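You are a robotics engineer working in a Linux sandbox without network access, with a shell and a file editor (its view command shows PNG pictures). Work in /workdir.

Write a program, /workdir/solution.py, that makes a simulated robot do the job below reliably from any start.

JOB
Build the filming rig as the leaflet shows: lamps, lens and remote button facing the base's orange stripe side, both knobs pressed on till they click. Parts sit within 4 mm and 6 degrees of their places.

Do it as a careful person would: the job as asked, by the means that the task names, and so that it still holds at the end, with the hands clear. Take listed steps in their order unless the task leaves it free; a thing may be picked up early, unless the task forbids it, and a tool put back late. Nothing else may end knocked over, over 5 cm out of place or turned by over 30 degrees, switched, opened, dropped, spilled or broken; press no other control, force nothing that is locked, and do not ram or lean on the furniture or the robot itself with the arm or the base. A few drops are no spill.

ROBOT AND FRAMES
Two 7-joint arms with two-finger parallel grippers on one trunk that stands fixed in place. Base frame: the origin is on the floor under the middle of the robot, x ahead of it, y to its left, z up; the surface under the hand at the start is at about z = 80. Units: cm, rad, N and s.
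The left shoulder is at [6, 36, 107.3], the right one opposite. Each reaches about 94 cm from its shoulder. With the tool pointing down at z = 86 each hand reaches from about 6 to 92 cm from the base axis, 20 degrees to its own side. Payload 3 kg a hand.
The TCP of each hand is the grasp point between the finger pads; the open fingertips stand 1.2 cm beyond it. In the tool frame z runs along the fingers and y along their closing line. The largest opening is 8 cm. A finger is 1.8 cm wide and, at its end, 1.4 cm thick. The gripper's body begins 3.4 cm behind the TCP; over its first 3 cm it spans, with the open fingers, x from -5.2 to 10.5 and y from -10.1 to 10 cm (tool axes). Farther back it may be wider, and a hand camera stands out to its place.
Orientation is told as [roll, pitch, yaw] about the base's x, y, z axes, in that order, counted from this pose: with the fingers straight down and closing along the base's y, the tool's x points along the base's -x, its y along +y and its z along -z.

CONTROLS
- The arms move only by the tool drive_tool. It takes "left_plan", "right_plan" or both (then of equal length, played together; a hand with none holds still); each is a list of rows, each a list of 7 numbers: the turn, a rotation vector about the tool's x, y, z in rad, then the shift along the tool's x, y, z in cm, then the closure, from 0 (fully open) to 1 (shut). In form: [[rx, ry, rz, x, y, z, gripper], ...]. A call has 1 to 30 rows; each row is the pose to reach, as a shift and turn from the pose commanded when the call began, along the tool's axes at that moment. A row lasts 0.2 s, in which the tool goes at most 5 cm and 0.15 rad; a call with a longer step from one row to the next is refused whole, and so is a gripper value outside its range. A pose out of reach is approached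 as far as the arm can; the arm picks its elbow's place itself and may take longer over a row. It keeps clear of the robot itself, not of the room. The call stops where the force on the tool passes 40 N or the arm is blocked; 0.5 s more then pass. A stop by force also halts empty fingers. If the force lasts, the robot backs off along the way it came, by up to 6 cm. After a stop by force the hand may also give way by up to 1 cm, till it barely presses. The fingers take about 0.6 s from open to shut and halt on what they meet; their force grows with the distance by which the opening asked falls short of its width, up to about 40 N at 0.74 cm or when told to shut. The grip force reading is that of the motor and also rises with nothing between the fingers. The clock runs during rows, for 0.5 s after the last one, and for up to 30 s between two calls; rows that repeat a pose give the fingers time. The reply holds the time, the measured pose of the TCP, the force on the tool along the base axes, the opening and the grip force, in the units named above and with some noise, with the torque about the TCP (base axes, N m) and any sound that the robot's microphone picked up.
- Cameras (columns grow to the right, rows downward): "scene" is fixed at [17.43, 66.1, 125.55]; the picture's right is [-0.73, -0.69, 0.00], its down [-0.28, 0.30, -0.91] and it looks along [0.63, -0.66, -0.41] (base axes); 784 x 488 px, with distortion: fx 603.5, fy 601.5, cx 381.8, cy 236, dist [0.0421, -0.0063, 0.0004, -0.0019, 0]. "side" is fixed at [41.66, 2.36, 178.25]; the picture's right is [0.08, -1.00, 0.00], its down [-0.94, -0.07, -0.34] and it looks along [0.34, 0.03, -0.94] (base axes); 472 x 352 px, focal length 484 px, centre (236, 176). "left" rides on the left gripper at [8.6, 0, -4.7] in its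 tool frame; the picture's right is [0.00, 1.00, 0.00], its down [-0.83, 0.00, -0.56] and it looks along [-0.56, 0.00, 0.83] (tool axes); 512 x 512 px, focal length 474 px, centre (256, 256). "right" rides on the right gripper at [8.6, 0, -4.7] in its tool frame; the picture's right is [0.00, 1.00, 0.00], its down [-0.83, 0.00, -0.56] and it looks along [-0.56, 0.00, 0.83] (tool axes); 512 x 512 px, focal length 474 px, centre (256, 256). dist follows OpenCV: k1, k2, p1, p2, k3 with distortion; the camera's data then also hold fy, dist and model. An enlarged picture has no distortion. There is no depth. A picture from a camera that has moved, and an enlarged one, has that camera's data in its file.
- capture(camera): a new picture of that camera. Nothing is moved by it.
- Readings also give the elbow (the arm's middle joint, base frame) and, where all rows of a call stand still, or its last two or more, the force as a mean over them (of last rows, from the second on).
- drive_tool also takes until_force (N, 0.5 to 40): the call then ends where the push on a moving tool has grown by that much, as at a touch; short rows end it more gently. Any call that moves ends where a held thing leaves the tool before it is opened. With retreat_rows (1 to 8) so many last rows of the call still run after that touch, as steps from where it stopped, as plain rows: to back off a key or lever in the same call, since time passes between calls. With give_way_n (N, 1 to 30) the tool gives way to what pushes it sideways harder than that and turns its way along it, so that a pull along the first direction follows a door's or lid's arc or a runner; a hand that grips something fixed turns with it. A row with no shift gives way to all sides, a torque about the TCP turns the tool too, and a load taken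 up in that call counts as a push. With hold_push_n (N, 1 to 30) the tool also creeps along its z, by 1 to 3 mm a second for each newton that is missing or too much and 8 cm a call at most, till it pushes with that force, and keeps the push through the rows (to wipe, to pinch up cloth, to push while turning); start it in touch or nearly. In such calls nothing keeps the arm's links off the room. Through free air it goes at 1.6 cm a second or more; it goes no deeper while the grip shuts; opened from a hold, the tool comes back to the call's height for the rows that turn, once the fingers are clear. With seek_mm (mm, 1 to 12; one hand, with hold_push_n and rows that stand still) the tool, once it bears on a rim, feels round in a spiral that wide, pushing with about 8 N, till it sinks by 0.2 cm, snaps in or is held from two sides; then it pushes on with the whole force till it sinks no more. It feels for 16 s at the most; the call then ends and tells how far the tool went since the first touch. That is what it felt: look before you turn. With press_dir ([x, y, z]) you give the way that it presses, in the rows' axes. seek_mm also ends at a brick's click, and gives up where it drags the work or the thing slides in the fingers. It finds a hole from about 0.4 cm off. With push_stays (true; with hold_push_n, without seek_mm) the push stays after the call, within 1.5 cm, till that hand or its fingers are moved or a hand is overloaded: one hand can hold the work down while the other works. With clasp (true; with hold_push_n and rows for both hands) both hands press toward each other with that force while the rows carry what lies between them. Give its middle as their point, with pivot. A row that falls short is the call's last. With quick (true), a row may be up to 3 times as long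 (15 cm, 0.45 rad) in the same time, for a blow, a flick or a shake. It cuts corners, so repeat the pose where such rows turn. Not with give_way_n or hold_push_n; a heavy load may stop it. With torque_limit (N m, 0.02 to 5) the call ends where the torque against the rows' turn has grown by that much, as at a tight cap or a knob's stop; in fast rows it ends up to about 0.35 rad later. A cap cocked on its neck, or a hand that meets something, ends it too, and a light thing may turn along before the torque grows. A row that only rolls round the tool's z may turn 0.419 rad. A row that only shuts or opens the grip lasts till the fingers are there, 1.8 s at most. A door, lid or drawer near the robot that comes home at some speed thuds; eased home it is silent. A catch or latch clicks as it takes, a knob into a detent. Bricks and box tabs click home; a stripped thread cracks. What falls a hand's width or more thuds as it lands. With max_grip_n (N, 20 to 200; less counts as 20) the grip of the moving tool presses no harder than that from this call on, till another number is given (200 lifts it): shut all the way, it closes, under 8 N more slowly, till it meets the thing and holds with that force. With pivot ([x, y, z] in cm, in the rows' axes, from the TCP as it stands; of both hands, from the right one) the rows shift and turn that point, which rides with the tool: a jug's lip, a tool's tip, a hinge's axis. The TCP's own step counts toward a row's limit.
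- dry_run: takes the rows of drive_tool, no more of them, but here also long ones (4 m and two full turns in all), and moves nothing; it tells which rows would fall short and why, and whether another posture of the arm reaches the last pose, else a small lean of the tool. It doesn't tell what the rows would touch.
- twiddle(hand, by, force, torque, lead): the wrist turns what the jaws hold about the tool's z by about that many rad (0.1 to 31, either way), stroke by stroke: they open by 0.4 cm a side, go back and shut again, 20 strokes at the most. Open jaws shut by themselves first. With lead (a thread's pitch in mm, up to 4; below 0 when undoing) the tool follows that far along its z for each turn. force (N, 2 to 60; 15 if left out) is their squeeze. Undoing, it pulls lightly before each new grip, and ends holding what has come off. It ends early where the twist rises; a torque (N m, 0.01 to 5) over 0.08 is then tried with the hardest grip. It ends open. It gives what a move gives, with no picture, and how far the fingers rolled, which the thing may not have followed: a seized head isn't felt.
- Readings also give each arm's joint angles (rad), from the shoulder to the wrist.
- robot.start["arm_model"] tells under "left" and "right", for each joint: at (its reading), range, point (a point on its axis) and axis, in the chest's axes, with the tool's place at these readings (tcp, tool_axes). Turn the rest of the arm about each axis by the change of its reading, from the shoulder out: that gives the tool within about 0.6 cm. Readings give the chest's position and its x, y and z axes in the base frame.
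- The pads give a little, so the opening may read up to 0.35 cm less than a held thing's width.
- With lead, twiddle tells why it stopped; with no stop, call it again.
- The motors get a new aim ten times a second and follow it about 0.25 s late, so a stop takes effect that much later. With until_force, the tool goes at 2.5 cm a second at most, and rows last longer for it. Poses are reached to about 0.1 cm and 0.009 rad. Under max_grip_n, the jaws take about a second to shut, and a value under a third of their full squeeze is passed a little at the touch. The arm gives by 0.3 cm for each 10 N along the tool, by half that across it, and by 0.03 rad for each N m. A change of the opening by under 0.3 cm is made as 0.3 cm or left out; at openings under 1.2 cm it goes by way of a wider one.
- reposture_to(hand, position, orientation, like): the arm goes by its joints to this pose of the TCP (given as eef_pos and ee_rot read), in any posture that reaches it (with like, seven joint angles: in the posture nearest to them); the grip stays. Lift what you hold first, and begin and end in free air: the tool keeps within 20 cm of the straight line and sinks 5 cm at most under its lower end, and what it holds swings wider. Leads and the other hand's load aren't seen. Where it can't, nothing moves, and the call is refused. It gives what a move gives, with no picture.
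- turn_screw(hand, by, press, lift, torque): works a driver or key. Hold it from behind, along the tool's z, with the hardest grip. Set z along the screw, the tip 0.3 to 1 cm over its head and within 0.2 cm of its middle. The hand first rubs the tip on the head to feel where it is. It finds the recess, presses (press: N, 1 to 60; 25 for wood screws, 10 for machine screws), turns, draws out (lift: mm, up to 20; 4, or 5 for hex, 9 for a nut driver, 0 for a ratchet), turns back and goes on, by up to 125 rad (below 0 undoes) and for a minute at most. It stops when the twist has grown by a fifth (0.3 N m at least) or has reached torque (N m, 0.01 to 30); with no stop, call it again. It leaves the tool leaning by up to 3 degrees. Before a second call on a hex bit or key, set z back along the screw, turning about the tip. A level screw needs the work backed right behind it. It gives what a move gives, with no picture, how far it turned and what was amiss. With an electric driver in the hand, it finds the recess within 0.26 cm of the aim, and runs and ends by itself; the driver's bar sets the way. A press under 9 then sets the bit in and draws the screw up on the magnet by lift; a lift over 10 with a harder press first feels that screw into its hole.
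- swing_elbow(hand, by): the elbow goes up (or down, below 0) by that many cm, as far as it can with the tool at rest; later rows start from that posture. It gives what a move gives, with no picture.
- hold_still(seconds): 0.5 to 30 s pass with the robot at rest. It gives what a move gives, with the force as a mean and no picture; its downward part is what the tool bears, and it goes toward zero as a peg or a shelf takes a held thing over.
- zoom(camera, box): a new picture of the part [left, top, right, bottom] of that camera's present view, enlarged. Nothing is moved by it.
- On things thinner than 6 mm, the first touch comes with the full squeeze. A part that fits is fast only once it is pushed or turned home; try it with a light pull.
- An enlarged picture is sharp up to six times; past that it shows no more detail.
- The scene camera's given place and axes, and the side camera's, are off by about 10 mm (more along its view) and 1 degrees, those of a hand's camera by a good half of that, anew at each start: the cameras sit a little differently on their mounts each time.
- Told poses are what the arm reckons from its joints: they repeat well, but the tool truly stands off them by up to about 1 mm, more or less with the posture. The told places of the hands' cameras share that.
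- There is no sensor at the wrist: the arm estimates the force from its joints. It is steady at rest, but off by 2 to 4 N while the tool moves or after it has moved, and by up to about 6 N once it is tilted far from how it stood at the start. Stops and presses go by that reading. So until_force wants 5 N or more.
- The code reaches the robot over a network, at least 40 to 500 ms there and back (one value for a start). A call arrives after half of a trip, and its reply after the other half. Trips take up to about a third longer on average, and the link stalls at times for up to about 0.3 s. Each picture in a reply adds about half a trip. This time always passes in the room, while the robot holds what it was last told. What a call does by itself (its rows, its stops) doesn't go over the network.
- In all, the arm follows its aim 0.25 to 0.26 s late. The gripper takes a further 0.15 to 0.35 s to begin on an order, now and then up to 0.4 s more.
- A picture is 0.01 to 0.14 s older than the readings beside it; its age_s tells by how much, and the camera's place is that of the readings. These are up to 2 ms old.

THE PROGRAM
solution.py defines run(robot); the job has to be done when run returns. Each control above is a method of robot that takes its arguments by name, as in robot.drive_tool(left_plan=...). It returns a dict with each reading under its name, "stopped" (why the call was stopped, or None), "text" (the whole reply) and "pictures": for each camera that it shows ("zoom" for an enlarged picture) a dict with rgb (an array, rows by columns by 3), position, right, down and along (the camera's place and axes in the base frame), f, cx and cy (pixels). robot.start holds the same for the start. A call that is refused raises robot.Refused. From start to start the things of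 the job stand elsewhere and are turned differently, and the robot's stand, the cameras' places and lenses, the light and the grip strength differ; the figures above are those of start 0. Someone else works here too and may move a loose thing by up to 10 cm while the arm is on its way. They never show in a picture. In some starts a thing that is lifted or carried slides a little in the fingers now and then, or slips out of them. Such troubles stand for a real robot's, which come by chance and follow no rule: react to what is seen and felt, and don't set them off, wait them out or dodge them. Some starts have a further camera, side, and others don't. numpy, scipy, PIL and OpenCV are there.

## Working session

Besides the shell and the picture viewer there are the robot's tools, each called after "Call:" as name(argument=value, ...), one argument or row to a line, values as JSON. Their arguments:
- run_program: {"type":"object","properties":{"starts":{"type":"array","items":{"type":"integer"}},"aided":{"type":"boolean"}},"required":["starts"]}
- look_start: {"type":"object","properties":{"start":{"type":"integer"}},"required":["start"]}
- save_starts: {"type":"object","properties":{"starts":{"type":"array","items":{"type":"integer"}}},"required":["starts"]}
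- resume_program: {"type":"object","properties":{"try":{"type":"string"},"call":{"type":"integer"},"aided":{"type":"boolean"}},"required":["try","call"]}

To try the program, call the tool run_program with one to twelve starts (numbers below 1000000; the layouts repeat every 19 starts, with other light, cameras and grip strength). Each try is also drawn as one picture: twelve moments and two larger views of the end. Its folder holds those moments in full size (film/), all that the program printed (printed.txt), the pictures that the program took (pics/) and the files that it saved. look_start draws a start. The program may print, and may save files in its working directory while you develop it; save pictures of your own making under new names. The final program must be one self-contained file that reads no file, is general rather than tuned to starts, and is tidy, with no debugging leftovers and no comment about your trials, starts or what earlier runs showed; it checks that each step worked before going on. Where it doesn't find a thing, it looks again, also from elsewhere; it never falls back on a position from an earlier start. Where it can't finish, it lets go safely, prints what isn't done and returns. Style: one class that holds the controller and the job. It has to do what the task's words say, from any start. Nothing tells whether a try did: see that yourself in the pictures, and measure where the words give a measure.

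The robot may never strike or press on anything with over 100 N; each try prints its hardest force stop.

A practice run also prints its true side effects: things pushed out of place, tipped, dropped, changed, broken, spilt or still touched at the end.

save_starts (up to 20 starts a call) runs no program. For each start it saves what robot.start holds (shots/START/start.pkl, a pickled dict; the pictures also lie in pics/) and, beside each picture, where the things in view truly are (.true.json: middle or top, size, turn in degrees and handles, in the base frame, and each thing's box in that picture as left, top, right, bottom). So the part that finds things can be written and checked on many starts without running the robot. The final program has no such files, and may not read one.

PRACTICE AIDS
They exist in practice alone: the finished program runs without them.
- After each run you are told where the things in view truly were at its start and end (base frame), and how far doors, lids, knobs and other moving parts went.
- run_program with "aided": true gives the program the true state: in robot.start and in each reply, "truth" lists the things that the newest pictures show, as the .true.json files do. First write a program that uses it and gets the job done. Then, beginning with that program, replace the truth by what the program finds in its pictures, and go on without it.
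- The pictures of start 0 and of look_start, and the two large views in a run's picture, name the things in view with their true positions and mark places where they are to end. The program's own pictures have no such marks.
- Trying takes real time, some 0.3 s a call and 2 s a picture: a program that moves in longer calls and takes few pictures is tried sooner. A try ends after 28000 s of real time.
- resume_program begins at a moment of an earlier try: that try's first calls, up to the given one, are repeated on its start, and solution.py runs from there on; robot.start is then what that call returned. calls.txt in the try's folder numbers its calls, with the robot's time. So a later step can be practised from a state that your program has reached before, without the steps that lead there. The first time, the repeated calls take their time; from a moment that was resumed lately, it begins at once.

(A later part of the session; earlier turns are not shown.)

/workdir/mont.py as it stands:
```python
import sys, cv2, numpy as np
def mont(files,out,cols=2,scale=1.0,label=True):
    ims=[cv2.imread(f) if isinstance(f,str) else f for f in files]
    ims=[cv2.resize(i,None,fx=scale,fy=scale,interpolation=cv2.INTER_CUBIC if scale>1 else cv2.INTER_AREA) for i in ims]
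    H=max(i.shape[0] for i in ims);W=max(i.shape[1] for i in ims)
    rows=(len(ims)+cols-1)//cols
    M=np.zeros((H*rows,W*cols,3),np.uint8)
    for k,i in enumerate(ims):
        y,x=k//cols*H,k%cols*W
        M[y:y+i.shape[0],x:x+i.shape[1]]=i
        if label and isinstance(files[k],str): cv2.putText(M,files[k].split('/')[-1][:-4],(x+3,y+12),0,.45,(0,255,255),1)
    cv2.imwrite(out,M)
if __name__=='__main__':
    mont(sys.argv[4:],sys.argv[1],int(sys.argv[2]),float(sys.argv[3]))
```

```bash
cd /workdir; cat dev/harness.py; cat dev/off.py; ls runs | tail -30; ls dev
```

```text
# ================================================================ DEV HARNESS
import pickle as _pk, time as _tm, traceback as _tb
np.set_printoptions(precision=3, suppress=True, linewidth=200)
_DROPS = DROPSPEC; _ARMED = [None, 0]; _TODO = []; _RNG = [None]; _STEP = [None]
_LOG = []; _F = [None]; _B = [None]; _N = [0]
def _w(*a):
    b = _B[0]
    if _F[0]: print(f"[{b.reading.get('time_s', 0):6.1f} c{_N[0]}]", *a, file=_F[0], flush=True)
def _snapthing(t): return dict(kind=t.kind, pose=t.pose.copy(), cov=t.cov, lost=t.lost, step=t.step and t.step.name)
def _state(b):
    return dict(things=[_snapthing(t) for t in b.things], floor=b.floor, mat=b.mat and b.mat.pose,
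                hands=[{k: (v if k != 'load' else v and [t is v for t in b.things].index(True)) for k, v in vars(h).items()} for h in b.hands], working=b.working and b.working.name)
class _Spy:
    def __init__(s, r): s._r = r; s.start = r.start; s.Refused = r.Refused
    def __getattr__(s, n):
        f = getattr(s._r, n)
        def g(**k):
            _N[0] += 1
            if not _B[0].__dict__.get('working') or _B[0].working.load is None: _ARMED[0] = None
            cut = n == 'drive_tool' and _ARMED[0] is not None and 'until_force' not in k
            if cut:
                key = next(a for a in k if a.endswith('_plan')); rows = k[key]
                if _ARMED[0] >= len(rows) and _ARMED[1] == 0: _ARMED[0] -= len(rows); _ARMED[1] = 1; cut = False
                else:
                    i = min(_ARMED[0], len(rows) - 1); rows = (rows + rows[-1:] * 4)[:i + 4]; _ARMED[0] = None
                    k = {**k, key: [r_[:6] + [max(0, 1 - (_B[0].working.span + 1.5) / 8) if j >= i else r_[6]] for j, r_ in enumerate(rows)]}
                    _w('DROP', _B[0].working.load.kind, 'row', i)
            try:
                r = f(**k)
                if cut: r['stopped'] = 'the held thing left the tool'
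            except Exception as e: _w('REFUSED', n, str(e)[:300]); raise
            if n == 'zoom':
                d = dict(r['pictures']['zoom']); d['jpg'] = cv2.imencode('.png', d.pop('rgb'))[1]
                _LOG.append(dict(data=d, cam=k['camera'], call=_N[0], state=_state(_B[0]), width=_B[0].reading[k['camera'] + '_grip_width'], fits=[], truth=r.get('truth')))
                _w('picture', len(_LOG) - 1)
            elif n == 'dry_run':
                if 'every row is in reach' not in r['text']: _w('dry', r['text'][:260].replace('\n', ' '))
            else:
                h = k.get('hand') or ('left' if 'left_plan' in k else 'right')
                o = {a: b for a, b in k.items() if not a.endswith('_plan') and a != 'press_dir'}
                extra = [l for l in r['text'].split('\n') if any(w in l for w in ('sound', 'heard', 'click', 'thud', 'first touch', 'short'))]
                _w(n[:5], h[0], len(k.get(h + '_plan', [])), o or '', r[h + '_eef_pos'], 'F', r[h + '_contact_force'], 'w', r[h + '_grip_width'], 'j', np.round(r[h + '_joint angles'], 1).tolist(), (r['stopped'] or '')[:50], *extra)
            return r
        return g
def _wrap(name, after=None):
    f = getattr(RigBuilder, name)
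    def g(self, *a, **k):
        t0 = _tm.process_time()
        try: r = f(self, *a, **k)
        except Exception as e:
            _w('EXC in', name, repr(e)); raise
        if after: after(self, r, _tm.process_time() - t0, *a)
        return r
    setattr(RigBuilder, name, g)
_obs = observe
def observe(picture, form, belief, others=()):
    r = _obs(picture, form, belief, others)
    kind = next((k for k, v in SHAPES.items() if v is form), 'fingers')
    if _B[0] and _B[0].mat is not None:
        d = r and difference(r.pose, belief.pose)
        _w('  obs', kind, r and f'q{r.quality:.2f} s{r.share:.2f} d{d[:3].round(2)} {np.degrees(d[3:]).round(1)} sd{np.sqrt(np.diag(r.cov))[:3].round(2)}')
        if _LOG: _LOG[-1]['fits'].append(dict(kind=kind, prior=belief.pose, cov=belief.cov, pose=r and r.pose, q=r and r.quality))
    return r
def _deg(p): return np.degrees(difference(p, np.eye(4))[3:]).round(1)
def _after_survey(b, r, t):
    _w('survey cpu', round(t), 'floor', round(b.floor, 3), 'mat', b.mat.pose[:3, 3], 'eyes', *[difference(h.eye, h.mount) for h in b.hands])
    for t in b.things: _w('  ', t.kind, 'LOST' if t.lost else (apply(t.pose, t.form.middle).round(2), _deg(t.pose)))
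def _after_plan(b, m, t, step):
    _STEP[0] = step.name
    o = [(np.degrees(bearing(m.hand, p)[0][:2]).round(), round(np.degrees(bearing(m.hand, p)[1])), round(float(spare_reach(m.hand, p)), 1)) for p in (m.part.pose @ m.alike @ m.grasp, m.place @ m.grasp)]
    _w('PLAN', step.name, m.hand.name, f'cost {m.cost:.1f} w{m.width}', '' if m.joint is step else 'STATION ' + (m.joint.name if m.joint else str(m.place[:3, 3].round())), m.grasp[:3, 3], *o[0], '->', *o[1], f'cpu {t:.1f}')
def _after_step(b, r, t, step):
    if step.name in b.rig:
        seat = b.rig[step.parent].pose @ step.seat
        d = difference(nearest_alike(step.kind, b.rig[step.name].pose, seat), seat)
        _w('DONE', step.name, d[:3].round(2), np.degrees(d[3:]).round(1), 'abs', apply(b.rig[step.name].pose, SHAPES[step.kind].middle).round(2), _deg(b.rig[step.name].pose))
def _after_find(b, r, t, part):
    _w('FOUND', part.kind, apply(part.pose, part.form.middle).round(2), _deg(part.pose), 'cpu', round(t), _true(part))
def _after_inspect(b, r, t):
    _w('INSPECTED open', [s.name for s in b.open_steps()][:3], 'lost', [t.kind for t in b.things if t.lost])
_NAMES = {'base': 'rig base', 'lamp': 'lamp head', 'battery': 'battery pack'}
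def _true(t):
    tr = _LOG and _LOG[-1]['truth']
    if not tr: return ''
    tr = tr['things'] if isinstance(tr, dict) else tr
    m = apply(t.pose, t.form.middle); c = [x for x in tr if _NAMES.get(t.kind, t.kind) in x['name']]
    if not c: return 'no truth'
    x = min(c, key=lambda x: norm(m - x['centre'])); e = m - x['centre']
    return f"err {e.round(2)} tilt {x['tilt']}/{np.degrees(np.arccos(np.clip(t.pose[2, 2], -1, 1))):.0f}" + (' BIG' if norm(e) > .45 else '')
def _after_track(b, r, t, picture, thing, *d):
    if b.mat is not None and _true(thing): _w('  trk', thing.kind, r, _true(thing))
_wrap('track', _after_track)
def _after_clasp(b, r, t, *a):
    if r and _STEP[0] in _TODO:
        _TODO.remove(_STEP[0]); _ARMED[:] = [int(_RNG[0].integers(1, 10)), 0]
_wrap('clasp', _after_clasp)
_wrap('survey', _after_survey); _wrap('plan', _after_plan); _wrap('advance', _after_step); _wrap('find_again', _after_find); _wrap('inspect', _after_inspect)
def _after_pick(b, r, t, kind, pictures, least, *a):
    if b.backdrops: _w('  pick', kind, len(pictures), least, f'cpu {t:.0f}')
_wrap('pick_out', _after_pick)
def _after_accept(b, r, t, part, place, least):
    if b.backdrops: _w('  accept' if r else '  reject', part.kind, f'q{place.quality:.2f} e{place.evidence:.0f}', apply(place.pose, part.form.middle).round(1), _true(part) if r else '')
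_wrap('accept', _after_accept)
for _n in ('drag', 'find_in_seat', 'take', 'insert', 'stand', 'press_knob', 'recover', 'set_down'): _wrap(_n, (lambda n: lambda b, r, t, *a: _w('<', n, r if isinstance(r, (bool, np.bool_)) else ''))(_n))
_init = RigBuilder.__init__
def _newinit(self, robot):
    _B[0] = self; _init(self, _Spy(robot))
    _RNG[0] = np.random.default_rng(int(robot.start['pictures']['left']['rgb'].sum()))
    if isinstance(_DROPS, int): _TODO[:] = [STEPS[i].name for i in _RNG[0].permutation(16)[:_DROPS]]
    else: _TODO[:] = _DROPS
    if _TODO: _w('to drop', _TODO)
RigBuilder.__init__ = _newinit
_RESUME = RESUMESPEC
def _restore(b, robot):
    L = _pk.load(open(f'/workdir/runs/{_RESUME[0]}/log.pkl', 'rb')); e = next(x for x in L['log'] if x['call'] == _RESUME[1]); st = e['state']
    def things(st): return [Record(kind=t['kind'], form=SHAPES[t['kind']], pose=t['pose'], cov=t['cov'], lost=t['lost'], step=next((s for s in STEPS if s.name == t['step']), None)) for t in st['things']]
    b.robot = _Spy(robot); b.things = things(st); b.floor = st['floor']; b.clicks = 0; b.failed_moves = []; b.mirages = []
    b.rig = {t.step.name: t for t in b.things if t.step}; b.rig['base'] = b.things[0]; b.racks = [t for t in b.things if t.kind.endswith('rack')]
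    b.hands = [Record(**h) for h in st['hands']]
    for h in b.hands: h.load = None if h.load is None else b.things[h.load]
    b.working = next(h for h in b.hands if h.name == st['working']); b.mat = Record(form=SHAPES['mat'], pose=st['mat']); b.room = [b.mat, *surroundings(b.mat.pose)]
    b.reading = robot.hold_still(seconds=0.5); _N[0] = _RESUME[1] + 1
    b.robot.start = {'left_joint angles': [-0.012, -0.119, -0.005, 2.063, 0.0, 1.197, -0.017], 'right_joint angles': [0.171, -0.044, 0.082, 1.998, 0.003, 1.187, 0.251]}
    b.backdrops = []; _LOG[:] = L['log'][:13]
    for x in L['log'][:12]:
        d = dict(x['data']); d['rgb'] = cv2.imdecode(d['jpg'], 1); p = picture_from(d); p.hand = next(h for h in b.hands if h.name == x['cam']); p.opening = x['width']
        p.tool = b.camera_pose(d) @ inverse(p.hand.mount); b.backdrops.append(backdrop(b.located(p), [t for t in things(L['log'][12]['state']) if t.kind in PARTS and not t.lost]))
    b.survey = lambda: None
    _RNG[0] = np.random.default_rng(1); _TODO[:] = _DROPS or []
if _RESUME:
    def _newinit(self, robot): _B[0] = self; self.reading = {}; _restore(self, robot)
    RigBuilder.__init__ = _newinit
_run = run
def run(robot):
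    _F[0] = open('trace.txt', 'w')
    try: _run(robot)
    except Exception:
        _w(_tb.format_exc()); print('FAILED', _tb.format_exc()[-400:])
    finally:
        b = _B[0]
        _pk.dump(dict(log=_LOG, end=_state(b)), open('log.pkl', 'wb'))
        print('time', b.reading['time_s'], 'done', len(b.rig) - 1)
"""offline helpers: rebuild the builder from a run's log"""
import pickle, glob, sys, types, os
sys.path.insert(0,'/workdir')
import numpy as np, cv2
np.set_printoptions(precision=3, suppress=True, linewidth=200)
G = {}
exec(''.join(open(f).read() for f in sorted(glob.glob('/workdir/src/[a-e]_*.py'))), G)
globals().update({k: v for k, v in G.items() if not k.startswith('__')})
from mont import mont
def rundir(r):
    return r if os.path.isdir(r) else sorted(glob.glob(f'/workdir/runs/*{r}'))[-1]
def load(r): return pickle.load(open(rundir(r) + '/log.pkl', 'rb'))
def builder(state):
    b = RigBuilder.__new__(RigBuilder)
    b.floor = state['floor']; b.failed_moves = []; b.mirages = []; b.rig = {}; b.things = []
    for t in state['things']:
        st = next((s for s in STEPS if s.name == t['step']), None)
        b.things.append(Record(kind=t['kind'], form=SHAPES[t['kind']], pose=t['pose'], cov=t['cov'], lost=t['lost'], step=st))
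        if st: b.rig[st.name] = b.things[-1]
        if t['kind'] == 'base': b.rig['base'] = b.things[-1]
    b.racks = [t for t in b.things if t.kind.endswith('rack')]
    b.hands = [Record(**h) for h in state['hands']]
    for h in b.hands: h.load = b.things[h.load] if isinstance(h.load, int) and h.load is not None and h.load is not False else None
    if state['mat'] is not None:
        b.mat = Record(form=SHAPES['mat'], pose=state['mat'], lost=False)
        b.room = [b.mat, *surroundings(b.mat.pose)]
    b.working = b.hands[0]
    return b
def pic(e, hands=None):
    d = dict(e['data']); d['rgb'] = cv2.imdecode(d['jpg'], 1)
    p = picture_from(d); p.rgb = d['rgb']
    h = Record(**next(h for h in (hands or e['state']['hands']) if h['name'] == e['cam']))
    p.hand, p.opening = h, e['width']
    p.tool = RigBuilder.camera_pose(d) @ inverse(h.mount); p.camera = p.tool @ h.eye
    return RigBuilder.located(p)
def draw(p, items, z=2, others=()):
    im = cv2.resize(p.rgb[..., ::-1].copy(), None, fx=z, fy=z, interpolation=cv2.INTER_CUBIC)
    for form, pose, col in items:
        rows = edges_seen(form, apply(inverse(pose), p.camera[:3, 3]))
        pts = apply(pose, rows[:, :3]); pts = pts[shown(p, pts, others)] if len(pts) else pts
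        for u, v in project(p, pts)[0] if len(pts) else []:
            cv2.circle(im, (int(((u + .5) * z - .5) * 16), int(((v + .5) * z - .5) * 16)), 14, col, -1, cv2.LINE_AA, 4)
    return im
def show(r, idx, out, z=1.5, cols=2, crop=None, marks=True):
    L = load(r); ims = []
    for i in idx:
        e = L['log'][i]; p = pic(e, L['end']['hands']); items = []
        for f in e['fits'] if marks else []:
            if f['pose'] is not None and f['kind'] in SHAPES: items.append((SHAPES[f['kind']], f['pose'], (255, 0, 255) if f['q'] > .45 else (255, 0, 0)))
        im = draw(p, items, z)
        if crop: im = im[int(crop[1] * z):int(crop[3] * z), int(crop[0] * z):int(crop[2] * z)].copy()
        cv2.putText(im, str(i), (5, 20), 0, .7, (255, 255, 0), 2); ims.append(im)
    mont(ims, out, cols, 1)
if __name__ == '__main__':
    a = sys.argv
    show(a[1], [int(x) for x in a[2].split()], a[3], float(a[4]) if len(a) > 4 else 1.5, int(a[5]) if len(a) > 5 else 2, [int(x) for x in a[6].split()] if len(a) > 6 and a[6] else None, len(a) <= 7)
014_start14
014_start18
014_start2
014_start3
014_start4
014_start6
015_start6
016_start0
016_start2
016_start3
016_start4
017_start0
017_start16
017_start18
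017_start2
017_start3
017_start6
018_start1
018_start14
018_start17
018_start4
018_start5
018_start8
019_start5
020_start10
020_start13
020_start14
020_start17
020_start4
020_start7
__pycache__
ba.py
base_a.txt
base_b.txt
core.py
dropgen.py
drops0.pkl
drops1.pkl
droptest.py
edgeq.py
exp_wind.py
finds.py
fit1.py
fit2.py
fit3.py
harness.py
he3.pkl
he6.pkl
kin.py
lib.py
lm.py
models.py
off.py
simplan.py
src_v1
stats.pkl
sv.py
t1.py
t2.py
t3.py
t4.py
t5.py
t6.py
t7.py
tri.py
vt.py
```

```bash
cd /workdir; grep -nE "PLAN|DONE|EXC|FOUND|DROP|INSPECTED" runs/020_start13/trace.txt | cut -c1-220 | head -150
```

```text
49:[  79.8 c28] PLAN microphone left cost 1.0 w1.8  [0.  0.  5.9] [-2. -5.] -28 2.7 -> [-3. -6.] -30 9.9 cpu 0.4
59:[  90.6 c35] DROP microphone row 7
61:[  93.8 c35] EXC in insert RuntimeError('the microphone slipped out of the fingers')
62:[  93.8 c35] EXC in advance RuntimeError('the microphone slipped out of the fingers')
74:[ 102.2 c40] INSPECTED open ['microphone', 'remote', 'windshield'] lost ['microphone']
82:[ 112.0 c44] FOUND microphone [74.67 10.68 85.82] [ 1.8 -0.5 15. ] cpu 2 err [-0.03  0.08  0.12] tilt 0/2
83:[ 112.0 c45] PLAN microphone left cost 0.5 w1.8  [0.  0.  5.9] [ 2. -0.] -15 7.3 -> [0. 0.] -30 7.4 cpu 0.6
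114:[ 134.6 c59] DONE microphone [-0.03  0.01  0.03] [-0.2 -0.2  0. ] abs [74.63 10.63 85.9 ] [-0.1 -0.  -0. ]
116:[ 139.0 c61] PLAN remote right cost 1.2 w3  [0.  0.  4.2] [-1. -1.] -1 15.4 -> [0. 0.] 0 3.4 cpu 0.3
124:[ 147.0 c67] DROP remote row 1
126:[ 148.6 c67] EXC in take RuntimeError('the remote slipped out of the fingers')
127:[ 148.6 c67] EXC in advance RuntimeError('the remote slipped out of the fingers')
142:[ 158.1 c72] INSPECTED open ['remote', 'windshield', 'right post'] lost ['remote']
172:[ 204.7 c86] FOUND remote [ 68.7  -16.45  83.55] [ 0.1 -0.2 -0.2] cpu 55 err [-0.1  -0.05  0.05] tilt 0/0
173:[ 204.7 c87] PLAN remote right cost 1.4 w3  [0.  0.  4.2] [ 0. -0.] 0 15.1 -> [0. 0.] 0 3.5 cpu 0.2
204:[ 253.7 c101] DONE remote [0. 0. 0.] [0. 0. 0.] abs [74.68 -0.61 84.78] [-0.   0.1 -0. ]
205:[ 253.7 c102] PLAN windshield right cost 1.4 w3.4  [0.  0.  3.3] [  9. -12.] 38 6.7 -> [  8. -13.] 30 2.8 cpu 0.1
240:[ 278.0 c116] DONE windshield [0. 0. 0.] [0. 0. 0.] abs [74.62 10.64 88.86] [ 0.1  0.1 -0. ]
242:[ 283.3 c118] PLAN right post left cost 1.9 w1.58  [0.  0.  9.3] [  1. -24.] 2 26.0 -> [  0. -24.] 0 3.0 cpu 0.8
273:[ 305.4 c132] DONE right post [-0.02  0.01 -0.  ] [-0.   0.1  0. ] abs [79.05 -5.99 87.73] [0.  0.1 0.1]
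274:[ 305.4 c133] PLAN short post left cost 1.1 w1.58  [0.  0.  5.9] [-2. -7.] -1 15.3 -> [-7.  0.] -90 2.3 cpu 0.5
305:[ 330.2 c147] DONE short post [ 0.   -0.    0.02] [-0.4 -0.2 -0.4] abs [79.03  5.09 85.71] [-0.3 -0.1 -0.5]
306:[ 330.2 c148] PLAN left post left cost 0.5 w1.58  [0.  0.  9.3] [ 0. -0.] 1 6.6 -> [0. 0.] 0 4.8 cpu 0.2
360:[ 414.1 c175] EXC in insert RuntimeError('the long post does not go into its seat')
361:[ 414.1 c175] EXC in advance RuntimeError('the long post does not go into its seat')
364:[ 415.6 c177] PLAN left post left cost 1.7 w1.58  [ 0.229 -0.02   9.376] [-1. -3.] 0 5.0 -> [-1. -3.] 0 5.7 cpu 0.1
375:[ 417.0 c180] PLAN left post left cost 1.7 w1.58  [ 0.37   0.029 11.345] [-1. -3.] 0 4.8 -> [-2. -1.] 0 4.7 cpu 0.1
398:[ 431.1 c188] DONE left post [-0.02 -0.02  0.01] [-0.  -0.1 -0.2] abs [79.1  16.02 87.76] [ 0.1 -0.1 -0.3]
399:[ 431.1 c189] PLAN cradle left cost 3.2 w6.2  [0. 0. 3.] [ 0. -6.] -180 2.0 -> [-0. -7.] -181 3.6 cpu 2.1
410:[ 449.2 c197] EXC in take RuntimeError('the fingers missed the cradle')
411:[ 449.2 c197] EXC in advance RuntimeError('the fingers missed the cradle')
446:[ 461.2 c203] INSPECTED open ['cradle', 'camera', 'right lamp'] lost []
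448:[ 461.2 c204] PLAN cradle left cost 3.1 w6.2  [0. 0. 3.] [-0. -7.] -180 2.3 -> [ 0. -7.] -180 3.5 cpu 1.9
487:[ 523.8 c222] FOUND cradle [82.75 40.03 82.24] [  0.3  -0.  173.3] cpu 50 err [-0.05  0.03  0.04] tilt 0/0
488:[ 523.8 c223] PLAN cradle left cost 1.3 w6.2  [0. 0. 3.] [-1. -7.] -7 6.1 -> [ 0. -7.] 0 3.5 cpu 1.0
523:[ 574.2 c237] DONE cradle [ 0.04  0.02 -0.01] [-0.1  0.3 -0. ] abs [79.19  5.06 89.09] [ 0.   0.1 -0.7]
525:[ 579.6 c239] PLAN camera right cost 3.4 w5.38  [-0.3  0.   3.4] [ -0. -15.] 0 16.0 -> [ -0. -15.] -1 1.3 cpu 1.3
560:[ 602.8 c253] DONE camera [0. 0. 0.] [0. 0. 0.] abs [78.77  5.02 91.97] [ 0.   0.2 -0.6]
562:[ 609.0 c255] PLAN right lamp left cost 1.9 w5.6  [0. 0. 5.] [  0. -24.] 0 26.6 -> [  0. -24.] 0 2.7 cpu 1.8
570:[ 616.7 c261] DROP lamp row 1
572:[ 618.3 c261] EXC in take RuntimeError('the lamp slipped out of the fingers')
573:[ 618.3 c261] EXC in advance RuntimeError('the lamp slipped out of the fingers')
613:[ 627.7 c266] INSPECTED open ['right lamp', 'left lamp', 'right battery'] lost ['lamp']
650:[ 674.3 c280] FOUND lamp [67.94 34.09 84.04] [-0.  -0.1 -0.1] cpu 58 err [-0.06  0.09  0.04] tilt 0/0
651:[ 674.3 c281] PLAN right lamp left cost 1.9 w5.6  [0. 0. 5.] [ -0. -24.] 0 26.6 -> [  0. -24.] 0 2.7 cpu 2.0
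686:[ 728.0 c295] DONE right lamp [-0.    0.09  0.02] [-0.2 -0.2 -0.2] abs [79.76 -6.02 94.54] [0.  0.1 0.1]
687:[ 728.0 c296] PLAN left lamp left cost 0.5 w5.6  [0. 0. 5.] [ 0. -1.] 0 9.6 -> [ 0. -0.] -1 4.4 cpu 0.7
724:[ 753.7 c310] DONE left lamp [0.   0.01 0.  ] [-0.1  0.9  0.2] abs [79.74 15.99 94.57] [ 0.   0.2 -1.1]
726:[ 763.6 c312] PLAN right battery right cost 5.7 w1.6 STATION [56. 16. 80.] [0.  0.  4.2] [-0. -0.] 90 19.0 -> [ 0. -0.] 135 8.2 cpu 5.1
748:[ 782.7 c326] PLAN right battery right cost 3.1 w3.8  [-0.7  0.   4.6] [ 11. -11.] 45 12.5 -> [  0. -15.] 0 3.4 cpu 5.6
783:[ 813.1 c340] DONE right battery [0. 0. 0.] [0. 0. 0.] abs [81.29 -6.02 94.05] [0.1 0.1 0.1]
784:[ 813.1 c341] PLAN left battery right cost 4.1 w3.8 STATION [67.  5. 81.] [0.35 0.   4.3 ] [ 0. -0.] 0 19.4 -> [ 0. -0.] 0 7.0 cpu 3.3
807:[ 840.3 c356] PLAN left battery left cost 1.7 w3.8  [-0.7  0.   4.3] [ 0. -7.] 0 13.8 -> [-0. -7.] -1 4.0 cpu 0.5
844:[ 864.4 c370] DONE left battery [0. 0. 0.] [0. 0. 0.] abs [81.27 15.92 94.02] [ 0.1  0.3 -1.2]
846:[ 871.3 c372] PLAN orange filter right cost 8.8 w0.3 STATION blue filter [ 0.  -0.8  7.9] [15.  5.] 92 1.2 -> [15.  0.] 90 4.2 cpu 1.8
885:[ 905.0 c388] PLAN orange filter left cost 3.5 w2.4  [0.  0.  7.5] [ -0. -23.] 0 3.4 -> [ -0. -24.] -1 13.4 cpu 1.9
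905:[ 918.2 c397] PLAN orange filter left cost 1.1 w2.4  [0.086 0.016 7.559] [ -1. -24.] -1 11.3 -> [ -2. -21.] 0 12.1 cpu 0.4
932:[ 934.8 c405] DONE orange filter [0. 0. 0.] [0. 0. 0.] abs [78.06 16.03 95.42] [ 0.2  3.3 -0.2]
934:[ 939.7 c407] PLAN blue filter right cost 2.8 w0.3  [0.  0.8 7.9] [15.  4.] 89 8.3 -> [15.  1.] 90 3.6 cpu 1.1
944:[ 949.0 c414] DROP blue filter row 5
946:[ 951.5 c414] EXC in insert RuntimeError('the blue filter slipped out of the fingers')
947:[ 951.5 c414] EXC in advance RuntimeError('the blue filter slipped out of the fingers')
1001:[ 963.8 c420] INSPECTED open ['blue filter', 'right knob', 'left knob'] lost ['blue filter']
1025:[1012.9 c436] FOUND blue filter [71.24 -5.75 81.92] [ -34.1 -101.9  -49.8] cpu 38 err [-0.06  0.05  0.02] tilt 103/102
1031:[1056.6 c441] EXC in plan RuntimeError('no grasp brings the blue filter to its place')
1032:[1056.6 c441] EXC in advance RuntimeError('no grasp brings the blue filter to its place')
1085:[1066.3 c446] INSPECTED open ['blue filter', 'right knob', 'left knob'] lost ['blue filter']
1109:[1122.5 c462] FOUND blue filter [70.49 -5.13 81.78] [-103.6   40.7   73.9] cpu 46 err [-0.11  0.07  0.18] tilt 100/100
1118:[1174.1 c470] EXC in plan RuntimeError('no grasp brings the blue filter to its place')
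1119:[1174.1 c470] EXC in advance RuntimeError('no grasp brings the blue filter to its place')
1172:[1183.8 c475] INSPECTED open ['blue filter', 'right knob', 'left knob'] lost ['blue filter']
1196:[1242.2 c491] FOUND blue filter [70.08 -4.88 81.69] [-100.    43.2   72.8] cpu 52 err [-0.12  0.02  0.09] tilt 99/98
1203:[1291.1 c497] EXC in plan RuntimeError('no grasp brings the blue filter to its place')
1204:[1291.1 c497] EXC in advance RuntimeError('no grasp brings the blue filter to its place')
1262:[1300.1 c502] INSPECTED open ['blue filter', 'right knob', 'left knob'] lost ['blue filter']
1287:[1360.1 c519] FOUND blue filter [68.91 -4.29 80.69] [-80.2  61.4  80.1] cpu 39 err [-0.09  0.01  0.09] tilt 90/90
1294:[1404.8 c525] EXC in plan RuntimeError('no grasp brings the blue filter to its place')
1295:[1404.8 c525] EXC in advance RuntimeError('no grasp brings the blue filter to its place')
1353:[1414.8 c530] INSPECTED open ['blue filter', 'right knob', 'left knob'] lost ['blue filter']
1378:[1471.4 c547] FOUND blue filter [67.41 -4.34 80.68] [-79.8  62.   79.7] cpu 43 err [-0.09  0.06  0.08] tilt 90/90
1384:[1514.5 c552] EXC in plan RuntimeError('no grasp brings the blue filter to its place')
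1385:[1514.5 c552] EXC in advance RuntimeError('no grasp brings the blue filter to its place')
1437:[1523.5 c557] INSPECTED open ['blue filter', 'right knob', 'left knob'] lost ['blue filter']
1461:[1572.7 c573] FOUND blue filter [60.88 -0.94 80.68] [-65.  -71.2 -61.1] cpu 35 err [-0.02  0.06  0.08] tilt 90/90
1463:[1602.1 c575] PLAN blue filter left cost 24.9 w2.4  [-1.13  0.    7.2 ] [-1.  3.] -82 15.8 -> [ -0. -86.] -180 11.2 cpu 6.7
1483:[1616.5 c584] PLAN blue filter left cost 4.4 w2.4  [-0.97   0.007  8.427] [  0. -87.] -180 11.2 -> [  0. -51.] -179 9.4 cpu 0.7
1513:[1634.9 c592] EXC in advance RuntimeError('the blue filter does not seem to be in its seat')
1577:[1649.1 c598] INSPECTED open ['blue filter', 'right knob', 'left knob'] lost ['blue filter']
1624:[1761.6 c623] FOUND blue filter [77.31 -6.01 85.98] [ 0.1 14.9 -1.6] cpu 88 err [ 0.01 -0.01  0.08] tilt 15/15
1625:[1761.6 c624] PLAN blue filter right cost 29.9 w0.3  [ 0.    -2.809  5.433] [75.  3.] -103 6.4 -> [75.  1.] -93 7.7 cpu 2.5
1663:[1820.9 c638] EXC in advance RuntimeError('the blue filter does not seem to be in its seat')
1724:[1833.3 c643] INSPECTED open ['right lamp', 'right battery', 'blue filter'] lost ['lamp', 'battery', 'blue filter']
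1818:[2016.2 c682] EXC in find_again RuntimeError('the right hand was stopped on its way')
1819:[2016.2 c682] EXC in advance RuntimeError('the right hand was stopped on its way')
1822:[2018.0 c684] EXC in inspect RuntimeError('the right hand was stopped on its way')
1823:[2018.0 c684] EXC in recover RuntimeError('the right hand was stopped on its way')
1826:[2019.8 c686] EXC in inspect RuntimeError('the right hand was stopped on its way')
1827:[2019.8 c686] EXC in recover RuntimeError('the right hand was stopped on its way')
```

```bash
cd /workdir; sed -n 306,448p runs/020_start13/trace.txt | cut -c1-230
```

```text
[ 330.2 c148] PLAN left post left cost 0.5 w1.58  [0.  0.  9.3] [ 0. -0.] 1 6.6 -> [0. 0.] 0 4.8 cpu 0.2
[ 330.2 c149] drive l 16  [79.39, 25.47, 97.26] F [1.5, -1.9, -0.3] w 2.74 j [-0.1, 0.8, 0.4, 1.3, -0.3, 1.2, 0.3] 
[ 335.1 c150] picture 47
[ 335.1 c150]   obs long post q0.90 s0.84 d[-0.05  0.    0.12] [-0.1  0.1 -0.8] sd[0.13 0.03 0.09]
[ 335.1 c150]   trk long post True err [-0.05  0.03  0.14] tilt 0/0
[ 335.1 c151] drive l 2  [79.42, 25.56, 92.85] F [1.1, 0.1, 2.1] w 2.74 j [-0.1, 0.8, 0.4, 1.3, -0.3, 1.1, 0.3] 
[ 336.7 c152] drive l 6 {'until_force': 10} [79.38, 25.55, 90.28] F [1.2, -1.0, -0.1] w 2.74 j [-0.1, 0.8, 0.4, 1.3, -0.3, 1.1, 0.3] 
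[ 338.5 c153] drive l 1  [79.38, 25.55, 90.28] F [1.3, -1.1, 0.1] w 1.55 j [-0.1, 0.8, 0.4, 1.3, -0.3, 1.1, 0.3] 
[ 339.6 c154] drive l 2  [79.35, 25.58, 92.84] F [0.7, 0.6, 0.2] w 1.48 j [-0.1, 0.8, 0.4, 1.3, -0.3, 1.1, 0.3] 
[ 340.6 c154] < take True
[ 340.6 c155] drive l 5  [79.05, 16.01, 98.4] F [1.9, -0.1, -0.7] w 1.48 j [0.0, 0.8, 0.4, 1.1, -0.3, 1.3, 0.4] 
[ 342.2 c156] picture 48
[ 342.2 c156]   obs long post q0.73 s0.65 d[-0.24  0.02 -0.  ] [0.1 1.  0. ] sd[0.11 0.02 0.12]
[ 342.2 c156]   trk long post True err [-0.02  0.04  2.62] tilt 0/1 BIG
[ 342.2 c156]   obs base q0.62 s0.31 d[ 0.03 -0.05  0.06] [ 0. -0. -0.] sd[0.02 0.02 0.04]
[ 342.2 c156]   obs base q0.62 s0.31 d[ 0.03 -0.05  0.05] [ 0.  -0.  -0.1] sd[0.02 0.02 0.04]
[ 342.2 c156]   trk base True err [-0.05  0.02  0.15] tilt 0/0
[ 342.2 c157] drive l 9 {'until_force': 10} [79.19, 16.05, 94.96] F [0.8, -1.0, -0.9] w 1.48 j [-0.0, 0.8, 0.4, 1.2, -0.3, 1.2, 0.4] 
[ 345.6 c158] picture 49
[ 345.6 c158]   obs long post q0.72 s0.72 d[-0.1  -0.04  0.01] [-0.3  0.3  0. ] sd[0.1  0.02 0.11]
[ 345.6 c158]   trk long post True err [-0.1   0.07  2.7 ] tilt 1/0 BIG
[ 345.6 c158]   obs base q0.76 s0.26 d[-0.   -0.    0.02] [ 0.  0. -0.] sd[0.02 0.02 0.04]
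[ 345.6 c158]   trk base True err [-0.06  0.02  0.16] tilt 0/0
[ 345.6 c159] drive l 15 {'until_force': 8} [79.34, 16.0, 94.03] F [-0.5, 0.2, 0.3] w 1.48 j [0.0, 0.9, 0.4, 1.2, -0.3, 1.2, 0.4] stopped in row 6 (left hand): the force on the too
[ 348.3 c160] drive l 2 {'hold_push_n': 10, 'seek_mm': 3} [79.1, 15.91, 93.75] F [2.8, -0.9, 7.6] w 1.48 j [0.0, 0.8, 0.4, 1.2, -0.3, 1.1, 0.4]  the left tool went since the first touch: [-0.26, -0.09, -0.28]
[ 365.5 c161] picture 50
[ 365.5 c161]   obs long post q0.70 s0.69 d[-0.04  0.09 -0.  ] [ 0.5  0.1 -0. ] sd[0.14 0.02 0.12]
[ 365.5 c161]   trk long post True err [-0.08 -0.05  2.35] tilt 1/0 BIG
[ 365.5 c162] drive l 2  [79.01, 15.97, 94.89] F [2.0, 1.3, -0.5] w 1.48 j [0.0, 0.8, 0.4, 1.2, -0.3, 1.2, 0.4] 
[ 367.1 c163] drive l 3 {'until_force': 10} [79.07, 16.06, 94.89] F [-1.1, -0.3, -0.3] w 1.48 j [0.0, 0.8, 0.4, 1.2, -0.3, 1.2, 0.4] 
[ 368.2 c164] picture 51
[ 368.2 c164]   obs long post q0.77 s0.72 d[-0.05 -0.07 -0.04] [-0.5  0.4 -0. ] sd[0.08 0.02 0.11]
[ 368.2 c164]   trk long post True err [-0.16  0.06  2.37] tilt 1/1 BIG
[ 368.2 c164]   obs base q0.75 s0.25 d[ 0.01  0.01 -0.01] [-0.  0. -0.] sd[0.02 0.02 0.04]
[ 368.2 c164]   trk base True err [-0.04  0.03  0.16] tilt 0/0
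[ 368.2 c165] drive l 15 {'until_force': 8} [79.3, 16.11, 93.74] F [0.9, -0.6, -1.2] w 1.48 j [0.0, 0.8, 0.4, 1.2, -0.3, 1.1, 0.4] stopped in row 7 (left hand): the force on the too
[ 371.1 c166] drive l 2 {'hold_push_n': 10, 'seek_mm': 4} [79.28, 16.1, 93.69] F [1.7, -1.4, 8.2] w 1.48 j [0.0, 0.8, 0.4, 1.2, -0.3, 1.1, 0.4]  the left tool went since the first touch: [-0.05, 0.0, -0.04]
[ 388.3 c167] picture 52
[ 388.3 c167]   obs long post q0.77 s0.66 d[-0.08 -0.03  0.  ] [-0.2  0.2  0. ] sd[0.13 0.02 0.12]
[ 388.3 c167]   trk long post True err [-0.06 -0.02  2.27] tilt 1/1 BIG
[ 388.3 c168] drive l 2  [79.19, 16.12, 94.88] F [2.1, 0.0, -0.8] w 1.48 j [0.0, 0.8, 0.4, 1.2, -0.3, 1.2, 0.4] 
[ 390.0 c169] drive l 3 {'until_force': 10} [79.14, 16.03, 94.98] F [1.5, -1.5, -0.7] w 1.48 j [0.0, 0.8, 0.4, 1.2, -0.3, 1.1, 0.4] 
[ 391.2 c170] picture 53
[ 391.2 c170]   obs long post q0.75 s0.75 d[-0.09 -0.04 -0.04] [-0.3  0.5 -0.1] sd[0.08 0.02 0.11]
[ 391.2 c170]   trk long post True err [-0.25  0.05  2.2 ] tilt 1/1 BIG
[ 391.2 c170]   obs base q0.74 s0.25 d[ 0.01 -0.   -0.  ] [-0. -0. -0.] sd[0.02 0.02 0.04]
[ 391.2 c170]   trk base True err [-0.03  0.03  0.16] tilt 0/0
[ 391.2 c171] drive l 15 {'until_force': 8} [79.42, 16.05, 93.73] F [-0.7, -1.6, 0.0] w 1.48 j [0.0, 0.8, 0.4, 1.2, -0.3, 1.1, 0.4] stopped in row 7 (left hand): the force on the too
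[ 394.1 c172] drive l 2 {'hold_push_n': 10, 'seek_mm': 6} [79.47, 15.68, 93.65] F [3.0, 3.5, 8.1] w 1.51 j [0.1, 0.8, 0.3, 1.2, -0.3, 1.1, 0.4]  the left tool went since the first touch: [0.02, -0.37, -0.07]
[ 411.2 c173] picture 54
[ 411.2 c173]   obs long post q0.78 s0.66 d[-0.14  0.23  0.01] [ 1.3  0.7 -0.1] sd[0.14 0.02 0.12]
[ 411.2 c173]   trk long post True err [-0.05 -0.08  2.22] tilt 2/2 BIG
[ 411.2 c174] drive l 2  [79.31, 15.53, 94.97] F [1.2, 1.2, -1.5] w 1.51 j [0.1, 0.8, 0.3, 1.2, -0.3, 1.2, 0.4] 
[ 412.9 c175] drive l 3 {'until_force': 10} [79.14, 15.75, 95.02] F [0.9, 1.6, 0.4] w 1.51 j [0.0, 0.8, 0.3, 1.2, -0.3, 1.1, 0.4] 
[ 414.1 c175] EXC in insert RuntimeError('the long post does not go into its seat')
[ 414.1 c175] EXC in advance RuntimeError('the long post does not go into its seat')
[ 414.1 c176] drive l 5 {'until_force': 20} [79.2, 15.73, 97.02] F [1.7, -0.5, -1.1] w 1.51 j [0.0, 0.8, 0.4, 1.2, -0.3, 1.1, 0.4] 
[ 415.6 c176] < recover 
[ 415.6 c177] PLAN left post left cost 1.7 w1.58  [ 0.229 -0.02   9.376] [-1. -3.] 0 5.0 -> [-1. -3.] 0 5.7 cpu 0.1
[ 415.6 c178] drive l 3  [79.22, 15.76, 98.52] F [0.5, 0.1, -2.3] w 1.51 j [0.0, 0.8, 0.4, 1.2, -0.3, 1.2, 0.4] 
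[ 417.0 c179] picture 55
[ 417.0 c179]   obs long post q0.68 s0.76 d[ 0.15  0.14 -0.01] [ 1.  -0.8  0.2] sd[0.11 0.02 0.12]
[ 417.0 c179]   obs long post q0.80 s0.89 d[ 0.18  0.16 -1.82] [ 1.1 -1.4 -0.1] sd[0.04 0.02 0.07]
[ 417.0 c179]   obs long post q0.84 s0.90 d[ 0.26  0.17 -1.98] [ 1.2 -2.1 -0. ] sd[0.04 0.02 0.07]
[ 417.0 c179]   trk long post True err [-0.12  0.02  0.19] tilt 1/2
[ 417.0 c179]   obs base q0.70 s0.28 d[0.03 0.04 0.01] [-0. -0. -0.] sd[0.02 0.02 0.04]
[ 417.0 c179]   obs base q0.70 s0.28 d[0.03 0.04 0.  ] [-0. -0. -0.] sd[0.02 0.02 0.04]
[ 417.0 c179]   trk base True err [-0.    0.06  0.16] tilt 0/0
[ 417.0 c179] < insert False
[ 417.0 c180] PLAN left post left cost 1.7 w1.58  [ 0.37   0.029 11.345] [-1. -3.] 0 4.8 -> [-2. -1.] 0 4.7 cpu 0.1
[ 417.0 c181] drive l 3  [79.48, 16.04, 100.49] F [0.8, 0.5, 0.4] w 1.51 j [0.0, 0.8, 0.4, 1.1, -0.2, 1.3, 0.4] 
[ 420.0 c182] picture 56
[ 420.0 c182]   obs long post q0.87 s0.90 d[ 0.01 -0.01 -0.01] [-0.1 -0.1  0.1] sd[0.04 0.02 0.05]
[ 420.0 c182]   trk long post True err [-0.11 -0.03  0.26] tilt 1/0
[ 420.0 c182]   obs base q0.76 s0.31 d[ 0.01 -0.03 -0.02] [ 0. -0.  0.] sd[0.02 0.02 0.04]
[ 420.0 c182]   trk base True err [0.01 0.03 0.14] tilt 0/0
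[ 420.0 c183] drive l 10 {'until_force': 10} [79.46, 16.01, 96.98] F [1.3, -0.7, 0.7] w 1.51 j [0.0, 0.8, 0.4, 1.2, -0.2, 1.2, 0.4] 
[ 423.5 c184] picture 57
[ 423.5 c184]   obs long post q0.85 s0.90 d[-0.01 -0.01 -0.01] [-0.1  0.1 -0. ] sd[0.04 0.02 0.05]
[ 423.5 c184]   trk long post True err [-0.11  0.04  0.23] tilt 1/0
[ 423.5 c184]   obs base q0.73 s0.28 d[-0.01 -0.01  0.02] [ 0. -0. -0.] sd[0.02 0.02 0.04]
[ 423.5 c184]   trk base True err [0.   0.02 0.16] tilt 0/0
[ 423.5 c185] drive l 15 {'until_force': 8} [79.53, 16.06, 93.67] F [0.3, -0.1, 0.1] w 1.51 j [0.0, 0.8, 0.3, 1.2, -0.2, 1.1, 0.4] stopped in row 15 (left hand): the force on the to
[ 428.2 c185] < insert True
[ 428.2 c186] drive l 1  [79.52, 16.06, 93.66] F [0.4, 0.0, -0.1] w 2.81 j [0.0, 0.8, 0.3, 1.2, -0.2, 1.1, 0.4] 
[ 429.3 c187] drive l 6  [79.4, 16.32, 100.69] F [2.2, 1.0, -1.5] w 2.81 j [0.0, 0.8, 0.3, 1.1, -0.2, 1.3, 0.4] 
[ 431.1 c188] picture 58
[ 431.1 c188]   obs base q0.64 s0.29 d[-0.01  0.04 -0.02] [ 0. -0.  0.] sd[0.02 0.02 0.04]
[ 431.1 c188]   obs base q0.64 s0.29 d[-0.01  0.04 -0.02] [ 0. -0.  0.] sd[0.02 0.02 0.04]
[ 431.1 c188]   trk base True err [-0.    0.06  0.14] tilt 0/0
[ 431.1 c188]   obs long post q0.77 s0.79 d[-0.02 -0.02  0.01] [-0.  -0.1 -0.2] sd[0.09 0.04 0.08]
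[ 431.1 c188]   trk long post True err [-0.    0.02  0.16] tilt 0/0
[ 431.1 c188] DONE left post [-0.02 -0.02  0.01] [-0.  -0.1 -0.2] abs [79.1  16.02 87.76] [ 0.1 -0.1 -0.3]
[ 431.1 c189] PLAN cradle left cost 3.2 w6.2  [0. 0. 3.] [ 0. -6.] -180 2.0 -> [-0. -7.] -181 3.6 cpu 2.1
[ 431.1 c190] drive l 18  [83.97, 29.98, 93.55] F [1.7, 0.3, 1.3] w 7.52 j [-0.3, 1.0, 0.6, 1.1, -0.5, 1.1, -1.9] 
[ 438.7 c191] drive l 10  [86.03, 36.11, 90.43] F [0.4, -1.4, -0.4] w 7.52 j [-0.4, 1.1, 0.7, 1.0, -0.7, 1.1, -2.9] 
[ 441.3 c192] picture 59
[ 441.3 c192]   obs cradle q0.88 s1.00 d[-0.09  0.1   0.05] [-0.1 -0.4 -0.2] sd[0.04 0.03 0.07]
[ 441.3 c192]   trk cradle True err [-0.08  0.14  0.1 ] tilt 0/0
[ 441.3 c193] drive l 2  [86.44, 36.0, 86.03] F [0.4, -0.4, 0.8] w 7.52 j [-0.4, 1.2, 0.7, 1.0, -0.7, 1.1, -2.9] 
[ 443.0 c194] drive l 6 {'until_force': 10} [86.78, 36.01, 83.51] F [0.3, 0.0, -1.0] w 7.52 j [-0.3, 1.2, 0.6, 0.9, -0.7, 1.0, -2.9] 
[ 444.8 c195] drive l 1  [86.78, 36.01, 83.5] F [0.3, 0.1, -0.9] w 0.0 j [-0.3, 1.2, 0.6, 0.9, -0.7, 1.0, -2.9] 
[ 446.2 c196] drive l 1  [86.82, 35.93, 83.47] F [0.7, 0.8, -0.3] w 7.42 j [-0.3, 1.2, 0.6, 0.9, -0.7, 1.0, -2.9] 
[ 447.5 c197] drive l 6  [85.96, 35.93, 90.43] F [1.3, 1.0, 1.4] w 7.42 j [-0.4, 1.1, 0.7, 1.0, -0.7, 1.1, -2.9] 
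[ 449.2 c197] EXC in take RuntimeError('the fingers missed the cradle')
[ 449.2 c197] EXC in advance RuntimeError('the fingers missed the cradle')
[ 449.2 c198] drive l 9 {'until_force': 20} [85.5, 35.89, 94.38] F [1.0, 0.2, -1.0] w 7.42 j [-0.4, 1.0, 0.7, 1.1, -0.7, 1.2, -2.9] 
[ 451.6 c199] drive l 18  [70.65, 19.61, 112.25] F [1.8, 0.8, 0.5] w 7.99 j [-0.2, 0.4, 0.6, 1.5, -0.2, 1.3, -0.6] 
[ 455.8 c200] drive l 3  [69.85, 18.68, 113.18] F [-1.0, 0.6, -0.9] w 7.99 j [-0.2, 0.4, 0.6, 1.5, -0.2, 1.4, -0.5] 
[ 457.0 c201] picture 60
[ 457.0 c202] drive l 16  [67.2, -6.96, 113.27] F [1.8, 0.1, -1.5] w 7.99 j [0.5, 0.8, 0.3, 0.8, -0.2, 1.6, 1.6] 
[ 461.2 c203] picture 61
[ 461.2 c203]   obs base q0.60 s0.70 d[-0.04  0.01 -0.1 ] [ 0. -0.  0.] sd[0.02 0.02 0.05]
[ 461.2 c203]   obs base q0.60 s0.70 d[-0.04  0.01 -0.09] [ 0. -0.  0.] sd[0.02 0.03 0.05]
[ 461.2 c203]   trk base True err [-0.05  0.07  0.04] tilt 0/0
[ 461.2 c203]   obs base q0.66 s0.63 d[0.07 0.03 0.02] [ 0.  -0.   0.1] sd[0.02 0.02 0.04]
[ 461.2 c203]   obs base q0.66 s0.63 d[0.08 0.04 0.01] [ 0.1 -0.   0.1] sd[0.02 0.02 0.05]
[ 461.2 c203]   trk base True err [0.02 0.1  0.06] tilt 0/0
[ 461.2 c203]   obs remote q0.72 s0.75 d[-0.09 -0.04  0.03] [ 0.   0.1 -1.2] sd[0.05 0.08 0.08]
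[ 461.2 c203]   trk remote True err [-0.07  0.05  0.07] tilt 0/0
[ 461.2 c203]   obs remote q0.78 s0.75 d[0.04 0.03 0.05] [-0.4  0.4  1.4] sd[0.06 0.06 0.09]
[ 461.2 c203]   trk remote True err [-0.01  0.1   0.13] tilt 0/1
[ 461.2 c203]   obs windshield q0.98 s1.00 d[-0.05  0.03  0.01] [0.1 0.6 0. ] sd[0.04 0.05 0.08]
[ 461.2 c203]   trk windshield True err [-0.06  0.02  0.13] tilt 0/1
[ 461.2 c203]   obs windshield q0.96 s1.00 d[ 0.06 -0.08  0.02] [-0.4  0.1  0. ] sd[0.04 0.06 0.08]
[ 461.2 c203]   trk windshield True err [ 0.01 -0.04  0.15] tilt 0/1
[ 461.2 c203]   obs long post q0.60 s0.75 d[-0.04 -0.   -0.  ] [-0.4 -0.4 -0.3] sd[0.06 0.09 0.09]
[ 461.2 c203]   obs long post q0.60 s0.75 d[-0.06  0.03  0.11] [-1.  -0.7 -0.6] sd[0.13 0.25 0.29]
[ 461.2 c203]   trk long post True err [-0.16  0.14  0.02] tilt 0/0
[ 461.2 c203]   obs long post q0.74 s0.75 d[ 0.06 -0.06  0.01] [0.2 0.8 0.5] sd[0.08 0.05 0.09]
[ 461.2 c203]   trk long post True err [-0.03  0.06  0.03] tilt 0/0
[ 461.2 c203]   obs short post q0.74 s0.61 d[-0.02  0.   -0.02] [-0.2 -0.6  0.2] sd[0.06 0.08 0.09]
[ 461.2 c203]   trk short post True err [-0.03  0.13  0.06] tilt 0/1
[ 461.2 c203]   obs short post q0.69 s0.64 d[ 0.05 -0.04 -0.02] [0.6 0.5 0. ] sd[0.07 0.07 0.09]
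[ 461.2 c203]   obs short post q0.76 s0.64 d[ 0.13  0.08 -0.28] [0.2 1.2 0.5] sd[0.18 0.21 0.35]
[ 461.2 c203]   trk short post True err [0.05 0.05 0.04] tilt 0/0
[ 461.2 c203]   obs long post q0.72 s0.75 d[-0.03 -0.05 -0.03] [-0.3 -0.  -0.4] sd[0.08 0.06 0.09]
[ 461.2 c203]   trk long post True err [-0.02  0.04  0.06] tilt 0/0
[ 461.2 c203]   obs long post q0.73 s0.66 d[ 0.07 -0.04  0.02] [ 0.3 -0.1  0. ] sd[0.07 0.08 0.09]
[ 461.2 c203]   trk long post True err [ 0.04 -0.03  0.08] tilt 0/0
[ 461.2 c203] INSPECTED open ['cradle', 'camera', 'right lamp'] lost []
[ 461.2 c203] < recover 
[ 461.2 c204] PLAN cradle left cost 3.1 w6.2  [0. 0. 3.] [-0. -7.] -180 2.3 -> [ 0. -7.] -180 3.5 cpu 1.9
```

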